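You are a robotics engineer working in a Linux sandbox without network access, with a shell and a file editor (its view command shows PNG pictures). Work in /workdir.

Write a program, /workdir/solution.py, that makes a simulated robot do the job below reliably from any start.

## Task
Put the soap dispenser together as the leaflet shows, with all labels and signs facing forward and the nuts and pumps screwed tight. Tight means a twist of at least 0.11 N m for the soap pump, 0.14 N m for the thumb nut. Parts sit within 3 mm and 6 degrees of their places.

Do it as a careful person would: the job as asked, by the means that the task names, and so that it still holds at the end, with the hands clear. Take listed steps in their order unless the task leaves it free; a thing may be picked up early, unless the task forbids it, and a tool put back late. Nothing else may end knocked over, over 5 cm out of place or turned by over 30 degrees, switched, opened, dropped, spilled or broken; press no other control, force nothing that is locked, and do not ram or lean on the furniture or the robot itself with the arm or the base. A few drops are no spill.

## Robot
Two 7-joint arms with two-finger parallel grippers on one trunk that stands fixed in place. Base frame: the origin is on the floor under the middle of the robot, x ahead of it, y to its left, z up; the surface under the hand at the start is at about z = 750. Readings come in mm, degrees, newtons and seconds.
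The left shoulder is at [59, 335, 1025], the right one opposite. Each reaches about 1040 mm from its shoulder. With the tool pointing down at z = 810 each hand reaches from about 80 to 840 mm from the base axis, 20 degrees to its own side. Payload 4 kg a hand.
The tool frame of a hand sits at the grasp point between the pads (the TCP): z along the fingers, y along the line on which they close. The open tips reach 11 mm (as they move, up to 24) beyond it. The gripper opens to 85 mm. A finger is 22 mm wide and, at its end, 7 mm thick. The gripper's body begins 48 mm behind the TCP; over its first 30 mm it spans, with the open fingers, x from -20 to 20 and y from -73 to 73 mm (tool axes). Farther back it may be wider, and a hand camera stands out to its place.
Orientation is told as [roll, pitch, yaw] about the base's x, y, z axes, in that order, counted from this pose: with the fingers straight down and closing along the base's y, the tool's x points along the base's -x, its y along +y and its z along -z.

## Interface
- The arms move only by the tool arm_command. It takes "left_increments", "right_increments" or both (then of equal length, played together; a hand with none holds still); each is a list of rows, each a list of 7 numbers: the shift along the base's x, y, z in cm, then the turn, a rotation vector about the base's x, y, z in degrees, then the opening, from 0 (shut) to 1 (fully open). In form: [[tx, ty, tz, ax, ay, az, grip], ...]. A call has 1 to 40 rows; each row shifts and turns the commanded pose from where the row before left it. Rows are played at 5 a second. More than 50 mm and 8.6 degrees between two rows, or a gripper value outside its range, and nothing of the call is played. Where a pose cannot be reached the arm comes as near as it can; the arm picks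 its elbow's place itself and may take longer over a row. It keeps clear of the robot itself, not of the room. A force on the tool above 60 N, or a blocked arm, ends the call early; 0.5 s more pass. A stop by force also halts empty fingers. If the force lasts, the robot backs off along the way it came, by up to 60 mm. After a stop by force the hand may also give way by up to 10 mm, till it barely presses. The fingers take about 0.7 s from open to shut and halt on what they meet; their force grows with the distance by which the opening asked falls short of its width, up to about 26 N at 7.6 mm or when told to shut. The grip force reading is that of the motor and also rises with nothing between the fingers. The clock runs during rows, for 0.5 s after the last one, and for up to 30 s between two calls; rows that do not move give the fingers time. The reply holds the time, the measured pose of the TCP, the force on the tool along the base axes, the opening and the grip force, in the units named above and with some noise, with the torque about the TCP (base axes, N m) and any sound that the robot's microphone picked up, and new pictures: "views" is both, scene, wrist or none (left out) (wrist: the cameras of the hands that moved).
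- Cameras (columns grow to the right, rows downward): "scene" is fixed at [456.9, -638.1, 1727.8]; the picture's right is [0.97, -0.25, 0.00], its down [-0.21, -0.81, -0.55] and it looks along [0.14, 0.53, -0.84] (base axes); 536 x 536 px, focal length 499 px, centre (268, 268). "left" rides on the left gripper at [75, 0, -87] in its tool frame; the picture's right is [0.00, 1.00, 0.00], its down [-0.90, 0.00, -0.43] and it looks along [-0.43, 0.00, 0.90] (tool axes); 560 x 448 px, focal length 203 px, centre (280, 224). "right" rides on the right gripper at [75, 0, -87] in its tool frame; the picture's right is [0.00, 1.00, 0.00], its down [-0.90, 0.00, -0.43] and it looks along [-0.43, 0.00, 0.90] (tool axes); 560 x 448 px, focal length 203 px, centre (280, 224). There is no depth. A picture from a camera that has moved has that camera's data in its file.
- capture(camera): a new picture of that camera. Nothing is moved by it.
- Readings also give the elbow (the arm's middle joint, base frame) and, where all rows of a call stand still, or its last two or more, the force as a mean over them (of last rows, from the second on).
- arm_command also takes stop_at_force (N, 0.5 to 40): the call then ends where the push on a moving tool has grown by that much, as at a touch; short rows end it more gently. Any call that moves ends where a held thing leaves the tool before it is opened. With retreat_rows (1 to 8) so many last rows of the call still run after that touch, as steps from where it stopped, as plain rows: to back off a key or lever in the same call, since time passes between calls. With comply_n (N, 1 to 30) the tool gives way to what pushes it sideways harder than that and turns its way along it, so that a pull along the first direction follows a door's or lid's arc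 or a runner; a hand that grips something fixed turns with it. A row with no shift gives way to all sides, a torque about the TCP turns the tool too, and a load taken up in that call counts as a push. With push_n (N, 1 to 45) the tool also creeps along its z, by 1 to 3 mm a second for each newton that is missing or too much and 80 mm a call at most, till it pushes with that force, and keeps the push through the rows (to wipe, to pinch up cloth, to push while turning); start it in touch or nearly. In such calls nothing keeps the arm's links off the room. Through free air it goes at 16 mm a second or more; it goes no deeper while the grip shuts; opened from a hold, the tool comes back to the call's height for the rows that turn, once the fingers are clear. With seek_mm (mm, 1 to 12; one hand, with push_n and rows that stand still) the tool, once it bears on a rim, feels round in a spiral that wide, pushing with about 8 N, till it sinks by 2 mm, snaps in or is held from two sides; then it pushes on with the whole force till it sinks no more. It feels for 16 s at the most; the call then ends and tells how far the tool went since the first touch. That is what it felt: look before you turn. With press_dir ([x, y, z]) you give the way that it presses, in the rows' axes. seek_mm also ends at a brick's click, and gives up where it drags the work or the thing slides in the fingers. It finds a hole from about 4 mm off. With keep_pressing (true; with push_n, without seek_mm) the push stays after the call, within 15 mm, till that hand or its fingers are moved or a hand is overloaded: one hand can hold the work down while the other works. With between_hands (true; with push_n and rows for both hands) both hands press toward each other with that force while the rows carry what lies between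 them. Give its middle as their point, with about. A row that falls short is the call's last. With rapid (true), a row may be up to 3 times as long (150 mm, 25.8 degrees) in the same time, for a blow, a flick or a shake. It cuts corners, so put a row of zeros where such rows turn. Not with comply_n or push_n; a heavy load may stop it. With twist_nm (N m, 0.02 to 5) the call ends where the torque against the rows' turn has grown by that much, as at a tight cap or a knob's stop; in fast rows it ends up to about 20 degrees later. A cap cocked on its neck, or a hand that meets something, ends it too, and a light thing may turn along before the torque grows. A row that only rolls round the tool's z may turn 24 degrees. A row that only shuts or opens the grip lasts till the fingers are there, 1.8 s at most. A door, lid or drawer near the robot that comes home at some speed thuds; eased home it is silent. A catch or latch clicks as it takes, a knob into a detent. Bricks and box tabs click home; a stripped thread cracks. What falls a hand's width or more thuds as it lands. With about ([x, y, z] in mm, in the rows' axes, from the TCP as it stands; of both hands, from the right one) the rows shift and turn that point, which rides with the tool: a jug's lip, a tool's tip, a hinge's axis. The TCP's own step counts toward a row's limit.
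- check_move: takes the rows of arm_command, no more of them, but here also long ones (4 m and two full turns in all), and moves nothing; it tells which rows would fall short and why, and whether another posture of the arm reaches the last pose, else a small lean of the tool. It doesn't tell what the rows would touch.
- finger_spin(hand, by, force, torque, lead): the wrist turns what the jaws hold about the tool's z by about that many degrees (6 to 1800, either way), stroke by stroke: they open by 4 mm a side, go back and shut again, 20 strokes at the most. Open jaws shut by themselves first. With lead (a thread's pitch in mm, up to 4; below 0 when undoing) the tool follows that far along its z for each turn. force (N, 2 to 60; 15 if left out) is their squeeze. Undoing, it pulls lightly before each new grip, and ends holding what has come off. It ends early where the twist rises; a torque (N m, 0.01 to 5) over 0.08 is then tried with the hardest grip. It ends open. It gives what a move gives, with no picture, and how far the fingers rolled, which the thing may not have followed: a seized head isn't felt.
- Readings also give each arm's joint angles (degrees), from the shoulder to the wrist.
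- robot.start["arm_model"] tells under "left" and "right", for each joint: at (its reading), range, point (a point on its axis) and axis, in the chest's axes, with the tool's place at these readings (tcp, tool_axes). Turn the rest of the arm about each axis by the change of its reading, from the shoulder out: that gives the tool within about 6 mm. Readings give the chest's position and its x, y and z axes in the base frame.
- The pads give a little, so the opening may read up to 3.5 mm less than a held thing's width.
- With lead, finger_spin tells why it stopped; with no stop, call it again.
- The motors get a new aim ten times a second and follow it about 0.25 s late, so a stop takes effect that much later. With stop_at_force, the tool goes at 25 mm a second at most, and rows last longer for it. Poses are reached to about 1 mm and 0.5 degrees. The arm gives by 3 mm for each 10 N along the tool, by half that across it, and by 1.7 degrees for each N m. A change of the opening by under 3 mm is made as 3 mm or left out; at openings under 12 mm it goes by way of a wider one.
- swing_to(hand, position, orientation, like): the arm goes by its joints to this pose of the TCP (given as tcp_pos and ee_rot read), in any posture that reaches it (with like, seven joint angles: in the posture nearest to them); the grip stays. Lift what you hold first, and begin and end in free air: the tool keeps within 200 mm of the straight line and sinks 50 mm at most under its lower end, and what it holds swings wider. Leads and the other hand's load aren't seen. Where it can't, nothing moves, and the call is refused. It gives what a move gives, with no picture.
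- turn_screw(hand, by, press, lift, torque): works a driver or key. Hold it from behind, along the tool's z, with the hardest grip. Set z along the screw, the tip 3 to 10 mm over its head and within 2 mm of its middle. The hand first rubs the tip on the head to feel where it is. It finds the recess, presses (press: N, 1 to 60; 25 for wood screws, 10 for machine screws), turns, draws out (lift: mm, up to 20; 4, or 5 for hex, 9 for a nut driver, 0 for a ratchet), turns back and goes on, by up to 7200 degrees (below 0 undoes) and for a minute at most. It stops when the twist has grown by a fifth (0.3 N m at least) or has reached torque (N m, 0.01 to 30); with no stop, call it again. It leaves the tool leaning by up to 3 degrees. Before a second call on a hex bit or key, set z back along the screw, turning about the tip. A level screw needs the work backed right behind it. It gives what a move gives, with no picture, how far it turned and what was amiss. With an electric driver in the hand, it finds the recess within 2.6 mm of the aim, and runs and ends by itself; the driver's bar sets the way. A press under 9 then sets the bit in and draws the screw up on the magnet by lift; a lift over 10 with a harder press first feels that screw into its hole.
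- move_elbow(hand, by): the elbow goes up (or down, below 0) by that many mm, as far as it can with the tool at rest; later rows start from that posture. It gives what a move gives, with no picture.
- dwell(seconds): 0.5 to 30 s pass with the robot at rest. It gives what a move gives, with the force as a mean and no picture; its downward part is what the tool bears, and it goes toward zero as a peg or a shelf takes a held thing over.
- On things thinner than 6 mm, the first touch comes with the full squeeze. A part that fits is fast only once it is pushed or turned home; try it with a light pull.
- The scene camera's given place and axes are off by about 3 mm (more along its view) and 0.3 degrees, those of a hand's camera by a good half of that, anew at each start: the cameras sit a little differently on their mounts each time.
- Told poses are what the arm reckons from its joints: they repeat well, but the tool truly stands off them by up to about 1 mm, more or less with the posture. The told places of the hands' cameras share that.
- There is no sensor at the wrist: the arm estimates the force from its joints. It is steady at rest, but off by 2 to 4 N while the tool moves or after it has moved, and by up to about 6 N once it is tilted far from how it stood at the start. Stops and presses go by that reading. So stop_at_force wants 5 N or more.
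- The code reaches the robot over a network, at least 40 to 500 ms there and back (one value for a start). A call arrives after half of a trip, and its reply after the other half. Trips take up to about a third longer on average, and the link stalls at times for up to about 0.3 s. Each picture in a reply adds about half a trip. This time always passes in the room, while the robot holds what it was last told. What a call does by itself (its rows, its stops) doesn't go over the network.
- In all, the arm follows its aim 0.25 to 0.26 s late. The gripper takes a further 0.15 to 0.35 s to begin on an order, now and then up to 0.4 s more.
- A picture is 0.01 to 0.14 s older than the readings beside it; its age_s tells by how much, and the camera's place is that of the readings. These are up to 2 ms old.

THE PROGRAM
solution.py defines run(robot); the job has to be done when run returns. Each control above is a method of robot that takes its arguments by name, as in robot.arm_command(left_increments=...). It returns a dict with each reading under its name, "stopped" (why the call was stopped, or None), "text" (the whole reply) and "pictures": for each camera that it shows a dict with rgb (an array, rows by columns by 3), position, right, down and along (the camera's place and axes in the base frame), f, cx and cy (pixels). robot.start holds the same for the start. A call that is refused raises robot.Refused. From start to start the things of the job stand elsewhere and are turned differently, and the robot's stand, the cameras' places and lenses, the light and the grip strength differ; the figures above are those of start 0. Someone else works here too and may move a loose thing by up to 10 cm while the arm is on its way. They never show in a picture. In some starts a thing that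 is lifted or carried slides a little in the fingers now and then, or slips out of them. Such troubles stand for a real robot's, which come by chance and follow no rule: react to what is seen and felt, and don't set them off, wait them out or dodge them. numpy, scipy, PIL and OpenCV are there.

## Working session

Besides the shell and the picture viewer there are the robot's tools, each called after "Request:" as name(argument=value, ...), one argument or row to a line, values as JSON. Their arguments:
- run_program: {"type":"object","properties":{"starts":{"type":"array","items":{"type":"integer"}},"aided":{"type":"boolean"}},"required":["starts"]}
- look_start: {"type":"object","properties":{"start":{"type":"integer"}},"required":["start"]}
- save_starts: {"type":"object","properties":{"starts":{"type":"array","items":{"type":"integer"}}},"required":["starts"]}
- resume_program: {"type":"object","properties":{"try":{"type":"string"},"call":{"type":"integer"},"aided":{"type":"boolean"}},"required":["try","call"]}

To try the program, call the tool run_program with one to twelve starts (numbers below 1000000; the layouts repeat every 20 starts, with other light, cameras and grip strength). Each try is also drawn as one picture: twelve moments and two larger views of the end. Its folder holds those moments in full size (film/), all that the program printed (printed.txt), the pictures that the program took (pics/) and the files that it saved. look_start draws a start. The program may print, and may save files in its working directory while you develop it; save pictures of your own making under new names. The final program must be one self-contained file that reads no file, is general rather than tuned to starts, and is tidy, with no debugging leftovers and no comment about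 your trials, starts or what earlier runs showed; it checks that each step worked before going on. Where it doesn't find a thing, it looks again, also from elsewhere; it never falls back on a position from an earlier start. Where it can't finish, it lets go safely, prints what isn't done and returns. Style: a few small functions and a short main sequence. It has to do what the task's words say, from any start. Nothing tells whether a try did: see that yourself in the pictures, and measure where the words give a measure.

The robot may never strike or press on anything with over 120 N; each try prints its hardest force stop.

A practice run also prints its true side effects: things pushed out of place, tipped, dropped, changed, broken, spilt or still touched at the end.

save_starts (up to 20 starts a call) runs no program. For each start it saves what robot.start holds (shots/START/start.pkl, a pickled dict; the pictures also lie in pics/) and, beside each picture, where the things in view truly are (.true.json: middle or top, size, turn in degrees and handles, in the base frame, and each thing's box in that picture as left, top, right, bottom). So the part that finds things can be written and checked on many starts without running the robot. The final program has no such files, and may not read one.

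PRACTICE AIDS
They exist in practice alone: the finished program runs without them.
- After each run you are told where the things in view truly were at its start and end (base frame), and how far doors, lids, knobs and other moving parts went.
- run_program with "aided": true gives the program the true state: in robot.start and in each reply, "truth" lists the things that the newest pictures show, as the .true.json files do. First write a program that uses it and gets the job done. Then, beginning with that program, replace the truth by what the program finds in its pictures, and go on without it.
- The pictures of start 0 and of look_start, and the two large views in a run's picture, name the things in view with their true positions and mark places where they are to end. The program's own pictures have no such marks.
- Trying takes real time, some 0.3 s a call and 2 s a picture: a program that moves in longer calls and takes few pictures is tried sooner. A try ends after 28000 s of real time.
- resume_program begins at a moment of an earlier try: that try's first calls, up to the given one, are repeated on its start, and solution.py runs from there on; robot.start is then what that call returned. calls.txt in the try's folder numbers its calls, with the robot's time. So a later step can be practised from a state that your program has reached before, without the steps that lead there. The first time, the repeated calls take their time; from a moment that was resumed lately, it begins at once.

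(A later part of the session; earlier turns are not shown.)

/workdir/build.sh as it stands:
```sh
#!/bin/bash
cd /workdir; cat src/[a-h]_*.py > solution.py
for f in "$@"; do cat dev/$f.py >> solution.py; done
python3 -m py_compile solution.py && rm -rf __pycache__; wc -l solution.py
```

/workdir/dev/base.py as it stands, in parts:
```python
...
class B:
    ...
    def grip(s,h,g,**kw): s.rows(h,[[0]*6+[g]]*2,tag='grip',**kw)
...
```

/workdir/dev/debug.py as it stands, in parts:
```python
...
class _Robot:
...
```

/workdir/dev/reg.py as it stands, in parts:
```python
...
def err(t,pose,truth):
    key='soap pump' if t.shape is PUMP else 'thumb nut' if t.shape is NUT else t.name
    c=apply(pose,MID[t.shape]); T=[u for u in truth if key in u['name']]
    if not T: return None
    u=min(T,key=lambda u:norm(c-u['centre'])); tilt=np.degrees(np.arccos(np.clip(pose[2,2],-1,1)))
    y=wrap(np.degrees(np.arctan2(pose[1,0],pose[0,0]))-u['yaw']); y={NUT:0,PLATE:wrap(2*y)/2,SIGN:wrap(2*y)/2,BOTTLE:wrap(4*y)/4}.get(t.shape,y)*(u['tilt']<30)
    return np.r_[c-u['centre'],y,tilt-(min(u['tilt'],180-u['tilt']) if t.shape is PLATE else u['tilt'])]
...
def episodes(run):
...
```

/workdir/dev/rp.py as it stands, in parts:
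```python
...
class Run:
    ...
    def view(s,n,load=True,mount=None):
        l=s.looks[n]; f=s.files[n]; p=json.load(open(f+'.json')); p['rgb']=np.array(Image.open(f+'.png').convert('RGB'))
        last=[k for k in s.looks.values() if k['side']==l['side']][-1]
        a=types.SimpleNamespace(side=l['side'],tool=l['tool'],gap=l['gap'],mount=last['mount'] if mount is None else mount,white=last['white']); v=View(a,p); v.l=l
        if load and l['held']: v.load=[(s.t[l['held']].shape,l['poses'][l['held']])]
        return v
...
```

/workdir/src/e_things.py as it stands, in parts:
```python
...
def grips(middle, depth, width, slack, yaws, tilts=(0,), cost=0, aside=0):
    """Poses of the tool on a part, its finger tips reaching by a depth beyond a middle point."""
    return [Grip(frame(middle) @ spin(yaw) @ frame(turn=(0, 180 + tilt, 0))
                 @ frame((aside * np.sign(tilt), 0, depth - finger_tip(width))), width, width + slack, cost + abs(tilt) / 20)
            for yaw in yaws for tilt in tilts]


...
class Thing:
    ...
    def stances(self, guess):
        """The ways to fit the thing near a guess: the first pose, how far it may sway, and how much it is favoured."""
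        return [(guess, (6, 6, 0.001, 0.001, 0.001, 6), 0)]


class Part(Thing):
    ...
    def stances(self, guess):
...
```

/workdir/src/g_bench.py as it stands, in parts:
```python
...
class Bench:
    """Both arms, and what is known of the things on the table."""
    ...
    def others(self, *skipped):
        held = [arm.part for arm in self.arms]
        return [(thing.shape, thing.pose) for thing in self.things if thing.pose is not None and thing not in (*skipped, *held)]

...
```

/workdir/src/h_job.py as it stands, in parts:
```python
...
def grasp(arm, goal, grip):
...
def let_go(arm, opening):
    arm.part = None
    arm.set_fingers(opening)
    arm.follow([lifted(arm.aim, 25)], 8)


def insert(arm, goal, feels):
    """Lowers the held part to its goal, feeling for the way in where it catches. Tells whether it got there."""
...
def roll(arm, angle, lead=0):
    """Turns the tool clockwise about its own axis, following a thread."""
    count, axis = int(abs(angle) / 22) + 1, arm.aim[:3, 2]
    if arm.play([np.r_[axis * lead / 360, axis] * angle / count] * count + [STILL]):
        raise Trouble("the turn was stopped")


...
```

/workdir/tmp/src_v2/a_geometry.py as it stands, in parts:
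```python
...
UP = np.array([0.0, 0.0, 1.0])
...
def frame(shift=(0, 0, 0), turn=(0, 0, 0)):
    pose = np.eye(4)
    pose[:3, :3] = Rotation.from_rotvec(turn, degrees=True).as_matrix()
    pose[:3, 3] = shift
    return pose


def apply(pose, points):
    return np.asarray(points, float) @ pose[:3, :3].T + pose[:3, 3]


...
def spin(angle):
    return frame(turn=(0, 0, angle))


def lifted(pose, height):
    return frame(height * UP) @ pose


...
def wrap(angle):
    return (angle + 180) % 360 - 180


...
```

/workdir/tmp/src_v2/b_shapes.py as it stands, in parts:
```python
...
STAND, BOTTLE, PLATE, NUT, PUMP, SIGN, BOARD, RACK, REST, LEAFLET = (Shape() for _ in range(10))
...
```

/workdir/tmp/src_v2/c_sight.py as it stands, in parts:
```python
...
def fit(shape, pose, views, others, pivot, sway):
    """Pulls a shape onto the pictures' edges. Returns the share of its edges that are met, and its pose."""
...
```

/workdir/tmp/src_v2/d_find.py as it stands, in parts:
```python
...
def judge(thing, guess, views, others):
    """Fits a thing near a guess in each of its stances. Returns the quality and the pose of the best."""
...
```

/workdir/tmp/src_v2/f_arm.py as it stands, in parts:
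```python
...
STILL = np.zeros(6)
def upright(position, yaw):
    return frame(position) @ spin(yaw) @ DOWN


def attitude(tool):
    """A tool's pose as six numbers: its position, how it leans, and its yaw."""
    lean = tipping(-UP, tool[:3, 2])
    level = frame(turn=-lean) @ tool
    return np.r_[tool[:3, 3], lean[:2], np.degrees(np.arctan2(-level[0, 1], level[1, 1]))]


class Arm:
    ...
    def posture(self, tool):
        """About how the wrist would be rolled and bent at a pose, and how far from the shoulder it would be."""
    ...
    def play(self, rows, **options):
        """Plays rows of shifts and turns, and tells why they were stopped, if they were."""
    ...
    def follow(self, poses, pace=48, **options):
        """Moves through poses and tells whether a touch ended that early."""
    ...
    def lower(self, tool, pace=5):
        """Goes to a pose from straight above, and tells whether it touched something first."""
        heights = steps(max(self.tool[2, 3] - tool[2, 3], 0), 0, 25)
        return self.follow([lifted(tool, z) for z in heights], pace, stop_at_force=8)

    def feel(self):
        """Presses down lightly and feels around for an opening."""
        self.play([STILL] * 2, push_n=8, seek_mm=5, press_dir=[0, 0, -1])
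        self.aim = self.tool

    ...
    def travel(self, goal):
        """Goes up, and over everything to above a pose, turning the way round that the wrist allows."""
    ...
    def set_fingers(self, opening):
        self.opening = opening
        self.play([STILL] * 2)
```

```bash
cd /workdir && cat > dev/exp5.py <<'E'


def run(robot):
    robot = _Robot(robot); b = Bench(robot); arm = b.arms[1]; part = b.parts[7]; grip = part.grips[1]
    def show(tag):
        arm.play([STILL], views="wrist")
        print(tag, arm.tool[:3, 3], '%.1f' % attitude(arm.tool)[5], arm.reply['right_ft_force'][2], [(t['centre'][2], t['yaw'], t['tilt']) for t in arm.reply['truth'] if ('soap pump' in t['name']) and norm(np.subtract(t['centre'][:2], (465, -34))) < 20])
    goal = frame((464.9, -34.4, 887.6)) @ spin(-87) @ grip.pose
    arm.set_fingers(grip.opening); arm.travel(goal)
    position = goal[:3, 3]
    for turn in (6, -8, 10, -4):
        grasp(arm, upright(position, attitude(arm.aim)[5]), grip); show('held')
        for k in range(4):
            arm.play([np.r_[1.0 * UP, 0, 0, 0]] + [STILL] * 2); print('   F', arm.reply['right_ft_force'][2], arm.tool[2, 3])
        show('pulled')
        roll(arm, -turn); arm.lower(lifted(arm.aim, -10), 2.5); let_go(arm, grip.opening); show('set %d' % turn)
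    position = goal[:3, 3] - 5 * UP; angle = 755
    while angle > 0:
        grasp(arm, upright(position, attitude(arm.aim)[5]), grip)
        stroke = min(angle, max(arm.posture(arm.tool)[0] + 90, 10)); roll(arm, stroke, 3); arm.set_fingers(grip.opening); angle -= stroke
        arm.follow([lifted(arm.aim, 55)]); roll(arm, -180)
    show('end')
E
./build.sh debug exp5
```

```text
1299 solution.py
```

Request:
resume_program(
  try="034_start5",
  call=632,
  aided=true,
)

```text
start 5: the program ran to its end; ended at 1741 s after 85 calls; force stops 0; side effects: none; picture: runs/038_start5/film.png
truly, at the start (base frame, mm): dispenser stand middle [449.0, -37.0, 817.0], turned -81.0 degrees; shampoo refill middle [474.0, 162.0, 825.0], turned 81.0 degrees; shampoo sign middle [430.0, 270.0, 772.0], turned -90.0 degrees; conditioner refill middle [545.0, 348.0, 825.0], turned -95.0 degrees; conditioner sign middle [430.0, 198.0, 772.0], turned -90.0 degrees; body wash refill middle [565.0, 270.0, 825.0], turned -87.0 degrees; body wash sign middle [430.0, 342.0, 772.0], turned -90.0 degrees; lock plate middle [616.0, -18.0, 774.0], turned -80.0 degrees; soap pump middle [526.0, -306.0, 842.0], turned -82.0 degrees; soap pump middle [536.0, -375.0, 842.0], turned -82.0 degrees; soap pump middle [546.0, -445.0, 842.0], turned -82.0 degrees; thumb nut middle [440.0, -473.0, 765.0], turned 37.0 degrees; thumb nut middle [500.0, -238.0, 757.0], turned -119.0 degrees; refill board middle [505.0, 270.0, 758.0], turned -90.0 degrees; pump board middle [504.0, -380.0, 809.0], turned -82.0 degrees; plate rest middle [616.0, -18.0, 760.0], turned -80.0 degrees
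truly, at the end (base frame, mm): dispenser stand middle [450.0, -37.0, 817.0], turned -81.0 degrees; shampoo refill middle [454.0, 35.0, 829.0], turned -83.0 degrees; shampoo sign middle [430.0, 270.0, 772.0], turned -90.0 degrees; conditioner refill middle [465.0, -34.0, 829.0], turned -83.0 degrees; conditioner sign middle [430.0, 198.0, 772.0], turned -90.0 degrees; body wash refill middle [476.0, -104.0, 829.0], turned -81.0 degrees; body wash sign middle [430.0, 342.0, 772.0], turned -90.0 degrees; lock plate middle [465.0, -35.0, 872.0], turned -82.0 degrees; soap pump middle [446.0, 34.0, 855.0], turned -84.0 degrees; soap pump middle [457.0, -33.0, 855.0], turned -96.0 degrees; soap pump middle [546.0, -445.0, 842.0], turned -82.0 degrees; thumb nut middle [446.0, 89.0, 883.0], turned 83.0 degrees; thumb nut middle [484.0, -158.0, 883.0], turned -161.0 degrees; plate rest middle [616.0, -18.0, 760.0], turned -80.0 degrees; refill board middle [505.0, 270.0, 758.0], turned -90.0 degrees; dispenser leaflet middle [810.0, -139.0, 883.0], turned -85.0 degrees
held [464.6 -35.2 912.8] -177.0 -0.1 [(862.0, -88.0, 0)]
   F 0.2 913.2
   F 0.3 915.1
   F 0.0 915.8
   F 0.0 917.0
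pulled [464.9 -34.8 916.9] -177.0 0.0 [(865.0, -88.0, 0)]
set 6 [464.9 -34.6 937.3] -171.2 -0.5 [(861.0, -82.0, 0)]
held [464.9 -34.3 913.5] -171.2 1.1 [(862.0, -81.0, 0)]
   F 0.2 914.5
   F 0.1 915.7
   F -0.1 916.4
   F -0.6 917.5
pulled [464.7 -34.  917.4] -171.2 -0.7 [(865.0, -81.0, 0)]
set -8 [465.5 -34.3 938.3] -179.2 0.3 [(861.0, -89.0, 0)]
held [464.8 -34.6 912.9] -179.2 0.4 [(862.0, -89.0, 0)]
   F -0.3 913.7
   F 0.3 914.7
   F 0.6 915.7
   F 0.0 916.7
pulled [464.7 -34.7 916.6] -179.2 0.0 [(865.0, -89.0, 0)]
set 10 [464.8 -34.6 937.1] -169.0 -1.0 [(861.0, -79.0, 0)]
held [465.1 -34.4 913.2] -169.0 1.3 [(862.0, -79.0, 0)]
   F 0.7 914.1
   F 1.0 915.0
   F 0.5 915.9
   F 0.2 916.9
pulled [465.1 -34.3 916.8] -169.0 0.2 [(865.0, -79.0, 0)]
set -4 [465.1 -33.7 937.9] -172.9 -0.4 [(861.0, -83.0, 0)]
end [465.4 -34.4 960.9] -28.1 0.4 [(855.0, -96.0, 0)]
```

```bash
cd /workdir && cat > dev/exp5.py <<'E'


def run(robot):
    robot = _Robot(robot); b = Bench(robot); arm = b.arms[1]; part = b.parts[7]; grip = part.grips[1]
    def show(tag):
        arm.play([STILL], views="wrist")
        T = [(t['centre'][2], t['yaw']) for t in arm.reply['truth'] if ('soap pump' in t['name']) and norm(np.subtract(t['centre'][:2], (465, -34))) < 20]
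        print(tag, '%.1f' % arm.tool[2, 3], T, end=' | '); return T[0][1]
    goal = frame((464.9, -34.4, 887.6)) @ spin(-87) @ grip.pose
    arm.set_fingers(grip.opening); arm.travel(goal)
    high = goal[:3, 3]; low = high - 5 * UP
    def strokes(angle, sign):
        while angle > 0:
            arm.follow([lifted(arm.aim, 55 + low[2] - arm.aim[2, 3])]); roll(arm, arm.posture(arm.tool)[0] - 90 * sign)
            grasp(arm, upright(low, attitude(arm.aim)[5]), grip)
            stroke = min(angle, 180); roll(arm, sign * stroke, 3); arm.set_fingers(grip.opening); angle -= stroke
        arm.follow([lifted(arm.aim, 55)])
    for lift, push in ((4, 0), (4, 15), (30, 0), (4, 0), (30, 0)):
        print('\nTRIAL', lift, push)
        yaw = show('start')
        roll(arm, wrap(attitude(arm.aim)[5] - (yaw - 90)))
        grasp(arm, upright(high, attitude(arm.aim)[5]), grip)
        arm.play([np.r_[2.0 * UP, 0, 0, 0]] + [STILL] * 4); print('F', arm.reply['right_ft_force'][2], end=' ')
        print(arm.follow([lifted(arm.aim, lift - 2)], 2.5, stop_at_force=12), end=' '); yaw = show('up')
        roll(arm, wrap(yaw + 81)); arm.lower(upright(high - 7 * UP, attitude(arm.aim)[5]), 2.5)
        if arm.tool[2, 3] > high[2] + 4:
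            print('feel', end=' '); arm.feel(); arm.lower(lifted(arm.aim, -7), 2.5)
        if push:
            arm.play([STILL] * 5, push_n=push); arm.set_fingers(grip.opening); arm.play([np.r_[10 * UP, 0, 0, 0]] * 3 + [STILL])
        let_go(arm, grip.opening); show('set')
        strokes(765, 1); show('tight')
        strokes(735, -1); show('undone')
E
./build.sh debug exp5
```

```text
1309 solution.py
```

Request:
resume_program(
  try="034_start5",
  call=632,
  aided=true,
)

```text
start 5: the program crashed; ended at 1787 s after 96 calls; force stops 0; side effects: soap pump1 is still touched; picture: runs/039_start5/film.png
truly, at the start (base frame, mm): dispenser stand middle [449.0, -37.0, 817.0], turned -81.0 degrees; shampoo refill middle [474.0, 162.0, 825.0], turned 81.0 degrees; shampoo sign middle [430.0, 270.0, 772.0], turned -90.0 degrees; conditioner refill middle [545.0, 348.0, 825.0], turned -95.0 degrees; conditioner sign middle [430.0, 198.0, 772.0], turned -90.0 degrees; body wash refill middle [565.0, 270.0, 825.0], turned -87.0 degrees; body wash sign middle [430.0, 342.0, 772.0], turned -90.0 degrees; lock plate middle [616.0, -18.0, 774.0], turned -80.0 degrees; soap pump middle [526.0, -306.0, 842.0], turned -82.0 degrees; soap pump middle [536.0, -375.0, 842.0], turned -82.0 degrees; soap pump middle [546.0, -445.0, 842.0], turned -82.0 degrees; thumb nut middle [440.0, -473.0, 765.0], turned 37.0 degrees; thumb nut middle [500.0, -238.0, 757.0], turned -119.0 degrees; refill board middle [505.0, 270.0, 758.0], turned -90.0 degrees; pump board middle [504.0, -380.0, 809.0], turned -82.0 degrees; plate rest middle [616.0, -18.0, 760.0], turned -80.0 degrees
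truly, at the end (base frame, mm): dispenser stand middle [445.0, -38.0, 817.0], turned -86.0 degrees; shampoo refill middle [454.0, 33.0, 829.0], turned -87.0 degrees; shampoo sign middle [430.0, 270.0, 772.0], turned -90.0 degrees; conditioner refill middle [460.0, -36.0, 829.0], turned -85.0 degrees; conditioner sign middle [430.0, 198.0, 772.0], turned -90.0 degrees; body wash refill middle [466.0, -107.0, 829.0], turned -86.0 degrees; body wash sign middle [430.0, 342.0, 772.0], turned -90.0 degrees; lock plate middle [459.0, -38.0, 872.0], turned -86.0 degrees; soap pump middle [446.0, 33.0, 855.0], turned -88.0 degrees; soap pump middle [453.0, -36.0, 862.0], turned -82.0 degrees; soap pump middle [546.0, -445.0, 842.0], turned -82.0 degrees; thumb nut middle [450.0, 88.0, 883.0], turned 79.0 degrees; plate rest middle [616.0, -18.0, 760.0], turned -80.0 degrees; refill board middle [505.0, 270.0, 758.0], turned -90.0 degrees; dispenser leaflet middle [810.0, -139.0, 883.0], turned -85.0 degrees; pump board middle [504.0, -380.0, 809.0], turned -82.0 degrees

TRIAL 4 0
start 972.0 [(861.0, -88.0)] | F -0.4 False up 917.2 [(865.0, -88.0)] | set 937.8 [(861.0, -81.0)] | tight 962.8 [(855.0, -101.0)] | undone 962.3 [(861.0, -81.0)] | 
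TRIAL 4 15
start 962.3 [(861.0, -81.0)] | F -0.2 False up 916.8 [(865.0, -83.0)] | set 959.3 [(861.0, -80.0)] | Traceback (most recent call last):
  File "<frozen runpy>", line 203, in _run_module_as_main
  File "<frozen runpy>", line 88, in _run_code
  File "solution.py", line 1308, in run
    strokes(765, 1); show('tight')
    ~~~~~~~^^^^^^^^
  File "solution.py", line 1292, in strokes
    grasp(arm, upright(low, attitude(arm.aim)[5]), grip)
    ~~~~~^^^^^^^^^^^^^^^^^^^^^^^^^^^^^^^^^^^^^^^^^^^^^^^
  File "solution.py", line 1061, in grasp
    raise Trouble("the fingers met something")
<run_path>.Trouble: the fingers met something
```

```bash
cd /workdir && cut -c1-400 runs/039_start5/printed.txt
```

```text
TRIAL 4 0
start 972.0 [(861.0, -88.0)] | F -0.4 False up 917.2 [(865.0, -88.0)] | set 937.8 [(861.0, -81.0)] | tight 962.8 [(855.0, -101.0)] | undone 962.3 [(861.0, -81.0)] | 
TRIAL 4 15
start 962.3 [(861.0, -81.0)] | F -0.2 False up 916.8 [(865.0, -83.0)] | set 959.3 [(861.0, -80.0)] | Traceback (most recent call last):
  File "<frozen runpy>", line 203, in _run_module_as_main
  File "<frozen runpy>", line 88, in _run_code
  File "solution.py", line 1308, in run
    strokes(765, 1); show('tight')
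    ~~~~~~~^^^^^^^^
  File "solution.py", line 1292, in strokes
    grasp(arm, upright(low, attitude(arm.aim)[5]), grip)
    ~~~~~^^^^^^^^^^^^^^^^^^^^^^^^^^^^^^^^^^^^^^^^^^^^^^^
  File "solution.py", line 1061, in grasp
    raise Trouble("the fingers met something")
<run_path>.Trouble: the fingers met something
```

```bash
cd /workdir && cut -c1-260 runs/039_start5/debug.txt; tail -22 runs/039_start5/calls.txt | cut -c1-200
```

```text
[11 1616s]    > arm_command r stopped in row 7 (right hand): the force on the tool changed by as much as was asked; the commanded  [464.8, -34.6, 913.3] F [-0.3, 1.0, 1.8] [-0.08, -0.18, -0.21] gap 31.8
[11 1616s]  let go r 464.8,-34.6,913.3 lean 0,-0 yaw -171 roll -29/-35 None
[87 1774s]    > arm_command r stopped in row 6 (right hand): the force on the tool changed by as much as was asked; the commanded  [465.4, -34.3, 913.3] F [0.1, -0.2, 0.9] [0.16, -0.03, 0.04] gap 31.8
[90 1779s]  let go r 465.2,-34.3,934.8 lean 0,-0 yaw -169 roll -15/-32 None
[96 1787s]    > arm_command r stopped in row 6 (right hand): the force on the tool changed by as much as was asked; the commanded  [464.6, -34.3, 952.4] F [-0.2, -0.2, 1.4] [0.12, -0.02, -0.12] gap 45.9
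[96 1787s] TROUBLE the fingers met something @ grasp<strokes<run<<module><_run_code<_run_module_as_main
707 1756.6 s arm_command
708 1758.5 s arm_command
709 1759.7 s arm_command
710 1760.5 s arm_command
711 1761.4 s arm_command
712 1762.8 s arm_command
713 1765.8 s arm_command
714 1767.3 s arm_command
715 1768.9 s arm_command
716 1770.0 s arm_command
717 1770.8 s arm_command
718 1771.9 s arm_command
719 1773.7 s arm_command
720 1775.3 s arm_command
721 1777.1 s arm_command
722 1778.6 s arm_command
723 1779.6 s arm_command
724 1781.2 s arm_command
725 1782.0 s arm_command
726 1783.1 s arm_command
727 1785.6 s arm_command
728 1787.4 s arm_command
```

View /workdir/runs/039_start5/film.png

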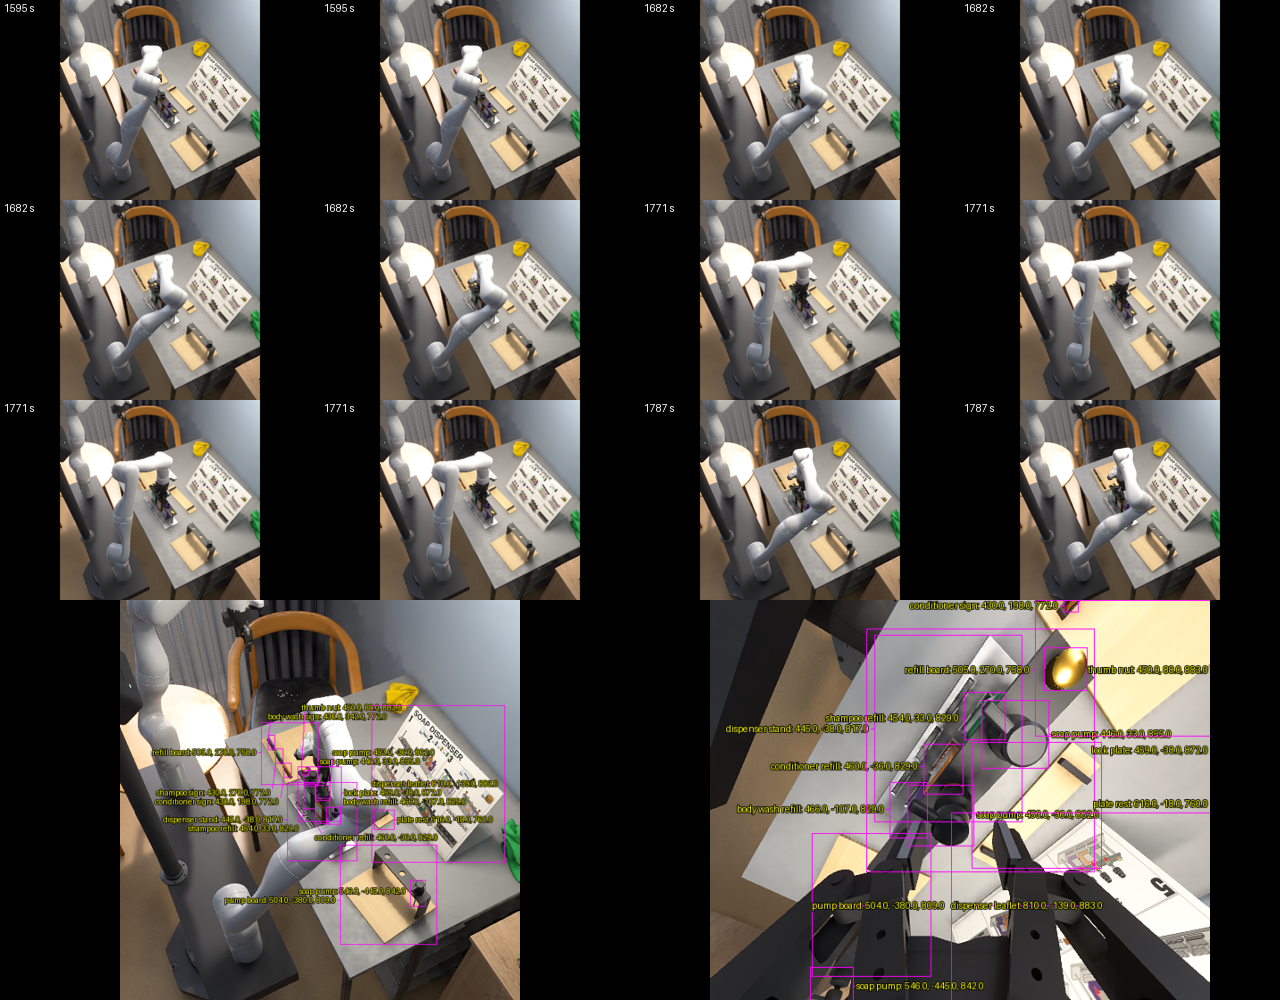

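```bash
cd /workdir && cat > dev/exp5.py <<'E'


def run(robot):
    robot = _Robot(robot); b = Bench(robot); arm = b.arms[1]; part = b.parts[7]; grip = part.grips[1]
    def show(tag):
        arm.play([STILL], views="wrist")
        T = [(t['centre'][2], t['yaw']) for t in arm.reply['truth'] if ('soap pump' in t['name']) and norm(np.subtract(t['centre'][:2], (465, -34))) < 20]
        print(tag, '%.1f' % arm.tool[2, 3], T, end=' | '); return T[0][1]
    goal = frame((464.9, -34.4, 887.6)) @ spin(-87) @ grip.pose
    arm.set_fingers(grip.opening); arm.travel(goal)
    high = goal[:3, 3]; low = high - 5 * UP
    def align(yaw):
        arm.follow([lifted(arm.aim, 55 + low[2] - arm.aim[2, 3])])
        now = arm.posture(arm.tool)[0]; turn = wrap(attitude(arm.aim)[5] - (yaw - 90))
        roll(arm, now - wrap(2 * (now - turn)) / 2)
    def strokes(angle, sign):
        while angle > 0:
            grasp(arm, upright(low, attitude(arm.aim)[5]), grip)
            stroke = min(angle, max(sign * arm.posture(arm.tool)[0] + 90, 10)); roll(arm, sign * stroke, 3); arm.set_fingers(grip.opening); angle -= stroke
            arm.follow([lifted(arm.aim, 55)])
            if sign > 0: show('%d' % stroke)
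            if angle > 0: roll(arm, -180 * sign)
    for lift, push in ((0, 0), (4, 0), (4, 12), (30, 0), (4, 0), (30, 0)):
        print('\nTRIAL', lift, push)
        yaw = show('start'); align(yaw)
        if lift:
            grasp(arm, upright(high, attitude(arm.aim)[5]), grip)
            arm.play([np.r_[2.0 * UP, 0, 0, 0]] + [STILL] * 4); print('F', arm.reply['right_ft_force'][2], end=' ')
            print(arm.follow([lifted(arm.aim, lift - 2)], 2.5, stop_at_force=12), end=' '); yaw = show('up')
            roll(arm, wrap(yaw + 81)); arm.lower(upright(high - 7 * UP, attitude(arm.aim)[5]), 2.5)
            if arm.tool[2, 3] > high[2] + 4:
                print('feel', end=' '); arm.feel(); arm.lower(lifted(arm.aim, -7), 2.5)
            if push:
                arm.play([STILL] * 5, push_n=push); arm.set_fingers(grip.opening); arm.play([np.r_[10 * UP, 0, 0, 0]] * 3 + [STILL])
            let_go(arm, grip.opening); align(show('set'))
        strokes(755, 1); align(show('tight'))
        strokes(745, -1); show('undone')
E
./build.sh debug exp5
```

```text
1314 solution.py
```

Request:
resume_program(
  try="034_start5",
  call=632,
  aided=true,
)

```text
start 5: the program ran to its end; ended at 2554 s after 485 calls; force stops 0; side effects: none; picture: runs/040_start5/film.png
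truly, at the start (base frame, mm): dispenser stand middle [449.0, -37.0, 817.0], turned -81.0 degrees; shampoo refill middle [474.0, 162.0, 825.0], turned 81.0 degrees; shampoo sign middle [430.0, 270.0, 772.0], turned -90.0 degrees; conditioner refill middle [545.0, 348.0, 825.0], turned -95.0 degrees; conditioner sign middle [430.0, 198.0, 772.0], turned -90.0 degrees; body wash refill middle [565.0, 270.0, 825.0], turned -87.0 degrees; body wash sign middle [430.0, 342.0, 772.0], turned -90.0 degrees; lock plate middle [616.0, -18.0, 774.0], turned -80.0 degrees; soap pump middle [526.0, -306.0, 842.0], turned -82.0 degrees; soap pump middle [536.0, -375.0, 842.0], turned -82.0 degrees; soap pump middle [546.0, -445.0, 842.0], turned -82.0 degrees; thumb nut middle [440.0, -473.0, 765.0], turned 37.0 degrees; thumb nut middle [500.0, -238.0, 757.0], turned -119.0 degrees; refill board middle [505.0, 270.0, 758.0], turned -90.0 degrees; pump board middle [504.0, -380.0, 809.0], turned -82.0 degrees; plate rest middle [616.0, -18.0, 760.0], turned -80.0 degrees
truly, at the end (base frame, mm): dispenser stand middle [450.0, -37.0, 817.0], turned -81.0 degrees; shampoo refill middle [454.0, 35.0, 829.0], turned -83.0 degrees; shampoo sign middle [430.0, 270.0, 772.0], turned -90.0 degrees; conditioner refill middle [465.0, -34.0, 829.0], turned -80.0 degrees; conditioner sign middle [430.0, 198.0, 772.0], turned -90.0 degrees; body wash refill middle [476.0, -104.0, 829.0], turned -81.0 degrees; body wash sign middle [430.0, 342.0, 772.0], turned -90.0 degrees; lock plate middle [465.0, -35.0, 872.0], turned -82.0 degrees; soap pump middle [446.0, 34.0, 855.0], turned -84.0 degrees; soap pump middle [457.0, -38.0, 861.0], turned -62.0 degrees; soap pump middle [546.0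, -445.0, 842.0], turned -82.0 degrees; thumb nut middle [446.0, 89.0, 883.0], turned 84.0 degrees; thumb nut middle [484.0, -158.0, 883.0], turned -161.0 degrees; plate rest middle [616.0, -18.0, 760.0], turned -80.0 degrees; refill board middle [505.0, 270.0, 758.0], turned -90.0 degrees; dispenser leaflet middle [810.0, -139.0, 883.0], turned -85.0 degrees

TRIAL 0 0
start 971.5 [(861.0, -88.0)] | 48 961.9 [(861.0, -136.0)] | 179 961.9 [(860.0, 44.0)] | 179 961.8 [(858.0, -136.0)] | 179 961.6 [(857.0, 45.0)] | 166 960.9 [(855.0, -89.0)] | tight 960.9 [(855.0, -89.0)] | undone 964.2 [(861.0, -65.0)] | 
TRIAL 4 0
start 964.3 [(861.0, -65.0)] | F -0.3 False up 916.7 [(865.0, -65.0)] | set 937.2 [(862.0, -81.0)] | 55 962.9 [(861.0, -136.0)] | 180 961.6 [(860.0, 44.0)] | 180 961.9 [(858.0, -136.0)] | 180 960.8 [(857.0, 44.0)] | 159 962.1 [(855.0, -84.0)] | tight 962.1 [(855.0, -84.0)] | undone 965.1 [(861.0, -59.0)] | 
TRIAL 4 12
start 965.2 [(861.0, -59.0)] | F 0.8 False up 917.2 [(865.0, -59.0)] | set 962.1 [(862.0, -81.0)] | 55 961.5 [(861.0, -137.0)] | 179 961.9 [(860.0, 44.0)] | 179 961.1 [(858.0, -136.0)] | 180 960.9 [(857.0, 44.0)] | 159 961.0 [(855.0, -84.0)] | tight 961.1 [(855.0, -84.0)] | undone 964.9 [(861.0, -60.0)] | 
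TRIAL 30 0
start 965.0 [(861.0, -60.0)] | F 0.4 False up 944.2 [(891.0, -60.0)] | set 938.9 [(862.0, -81.0)] | 55 961.6 [(861.0, -136.0)] | 179 960.6 [(860.0, 44.0)] | 180 959.6 [(858.0, -136.0)] | 180 960.3 [(857.0, 44.0)] | 159 960.3 [(855.0, -84.0)] | tight 960.4 [(855.0, -84.0)] | undone 965.1 [(861.0, -60.0)] | 
TRIAL 4 0
start 965.0 [(861.0, -60.0)] | F 0.6 False up 918.0 [(865.0, -60.0)] | set 939.1 [(862.0, -81.0)] | 54 961.9 [(861.0, -135.0)] | 180 960.0 [(860.0, 45.0)] | 180 960.5 [(858.0, -135.0)] | 179 960.0 [(857.0, 45.0)] | 159 961.2 [(855.0, -84.0)] | tight 961.2 [(855.0, -84.0)] | undone 964.6 [(861.0, -60.0)] | 
TRIAL 30 0
start 964.7 [(861.0, -60.0)] | F 0.3 False up 942.6 [(891.0, -60.0)] | set 937.8 [(862.0, -81.0)] | 55 962.2 [(861.0, -137.0)] | 179 962.0 [(860.0, 43.0)] | 179 961.6 [(858.0, -136.0)] | 180 960.9 [(857.0, 44.0)] | 159 961.2 [(855.0, -85.0)] | tight 961.2 [(855.0, -85.0)] | undone 963.8 [(861.0, -62.0)] |
```

```bash
cd /workdir && cat > tmp/d2.py <<'E'
import sys; sys.path.insert(0,'/workdir/dev')
from reg import *
E=[]
for s in (2,4,5,11,16):
    for R,b,t,L in episodes(f'034_start{s}'):
        if t.shape is not PUMP or len(L)<2 or t.origin is None: continue
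        V=[R.view(n) for n in L]; O=b.others(t); truth=sum((R.looks[n]['truth'] for n in L),[])
        q,p=judge(t,t.pose,V,O); row=[]
        for start,sway,f in t.stances(p):
            sh,pp=fit(t.shape,start,V,O,frame(apply(start,t.middle)),sway); e=err(t,pp,truth); row+=[sh,e[3]]
        if len(row)==6: E.append(row); print(s,L[-1],t.name[:5],len(L),'%.2f %.1f | %.2f %.1f | %.2f %.1f'%tuple(row))
E=np.array(E); print(E.mean(0),E.std(0))
E
OMP_NUM_THREADS=1 python3 tmp/d2.py
```

```text
2 536 shamp 2 0.63 -0.9 | 0.63 -0.4 | 0.62 -0.4
2 578 shamp 2 0.72 -0.2 | 0.71 -1.0 | 0.69 -0.1
2 618 condi 2 0.67 -2.5 | 0.67 -1.1 | 0.54 -1.3
2 660 condi 2 0.73 0.8 | 0.72 -0.3 | 0.69 0.3
2 690 body  2 0.61 -0.1 | 0.61 -0.0 | 0.61 -0.1
2 736 body  2 0.66 -0.1 | 0.65 -1.1 | 0.57 -0.7
4 496 shamp 2 0.57 -0.6 | 0.57 -0.8 | 0.55 0.0
4 536 shamp 2 0.56 0.0 | 0.55 -1.2 | 0.51 -0.0
4 574 condi 2 0.72 0.6 | 0.71 -0.8 | 0.66 0.5
4 616 condi 2 0.59 -0.3 | 0.57 -2.1 | 0.49 1.0
4 648 body  2 0.69 0.1 | 0.70 -0.5 | 0.67 0.1
4 690 body  2 0.58 -0.0 | 0.56 -2.3 | 0.50 -0.3
5 550 shamp 2 0.76 -0.1 | 0.75 0.3 | 0.63 1.1
5 592 shamp 2 0.71 1.5 | 0.68 0.6 | 0.63 0.2
5 632 condi 2 0.75 -1.0 | 0.73 -0.0 | 0.66 1.8
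5 674 condi 2 0.73 -0.5 | 0.73 -0.1 | 0.68 0.6
5 712 body  2 0.73 -1.0 | 0.71 0.0 | 0.65 0.8
5 754 body  2 0.72 -0.4 | 0.71 -0.1 | 0.66 0.6
11 629 shamp 2 0.65 -1.4 | 0.62 -0.3 | 0.61 -0.5
11 671 shamp 2 0.57 1.3 | 0.55 0.3 | 0.54 0.8
11 713 condi 2 0.62 -0.8 | 0.61 0.3 | 0.56 1.6
11 757 condi 2 0.63 -1.3 | 0.61 -0.2 | 0.55 0.1
11 797 body  2 0.57 -0.8 | 0.57 -3.7 | 0.53 -0.8
11 841 body  2 0.59 0.8 | 0.58 -0.2 | 0.58 0.2
16 567 shamp 2 0.60 1.8 | 0.60 1.6 | 0.48 -1.2
16 609 shamp 2 0.64 2.4 | 0.64 2.1 | 0.55 -0.3
16 647 condi 2 0.66 0.6 | 0.66 0.7 | 0.49 -2.6
16 689 condi 2 0.66 0.7 | 0.64 1.8 | 0.60 0.6
16 717 body  2 0.67 1.0 | 0.67 1.6 | 0.66 1.0
16 757 body  2 0.70 1.4 | 0.68 1.4 | 0.63 0.4
[ 0.7  0.   0.6 -0.2  0.6  0.1] [0.1 1.1 0.1 1.2 0.1 0.9]
```

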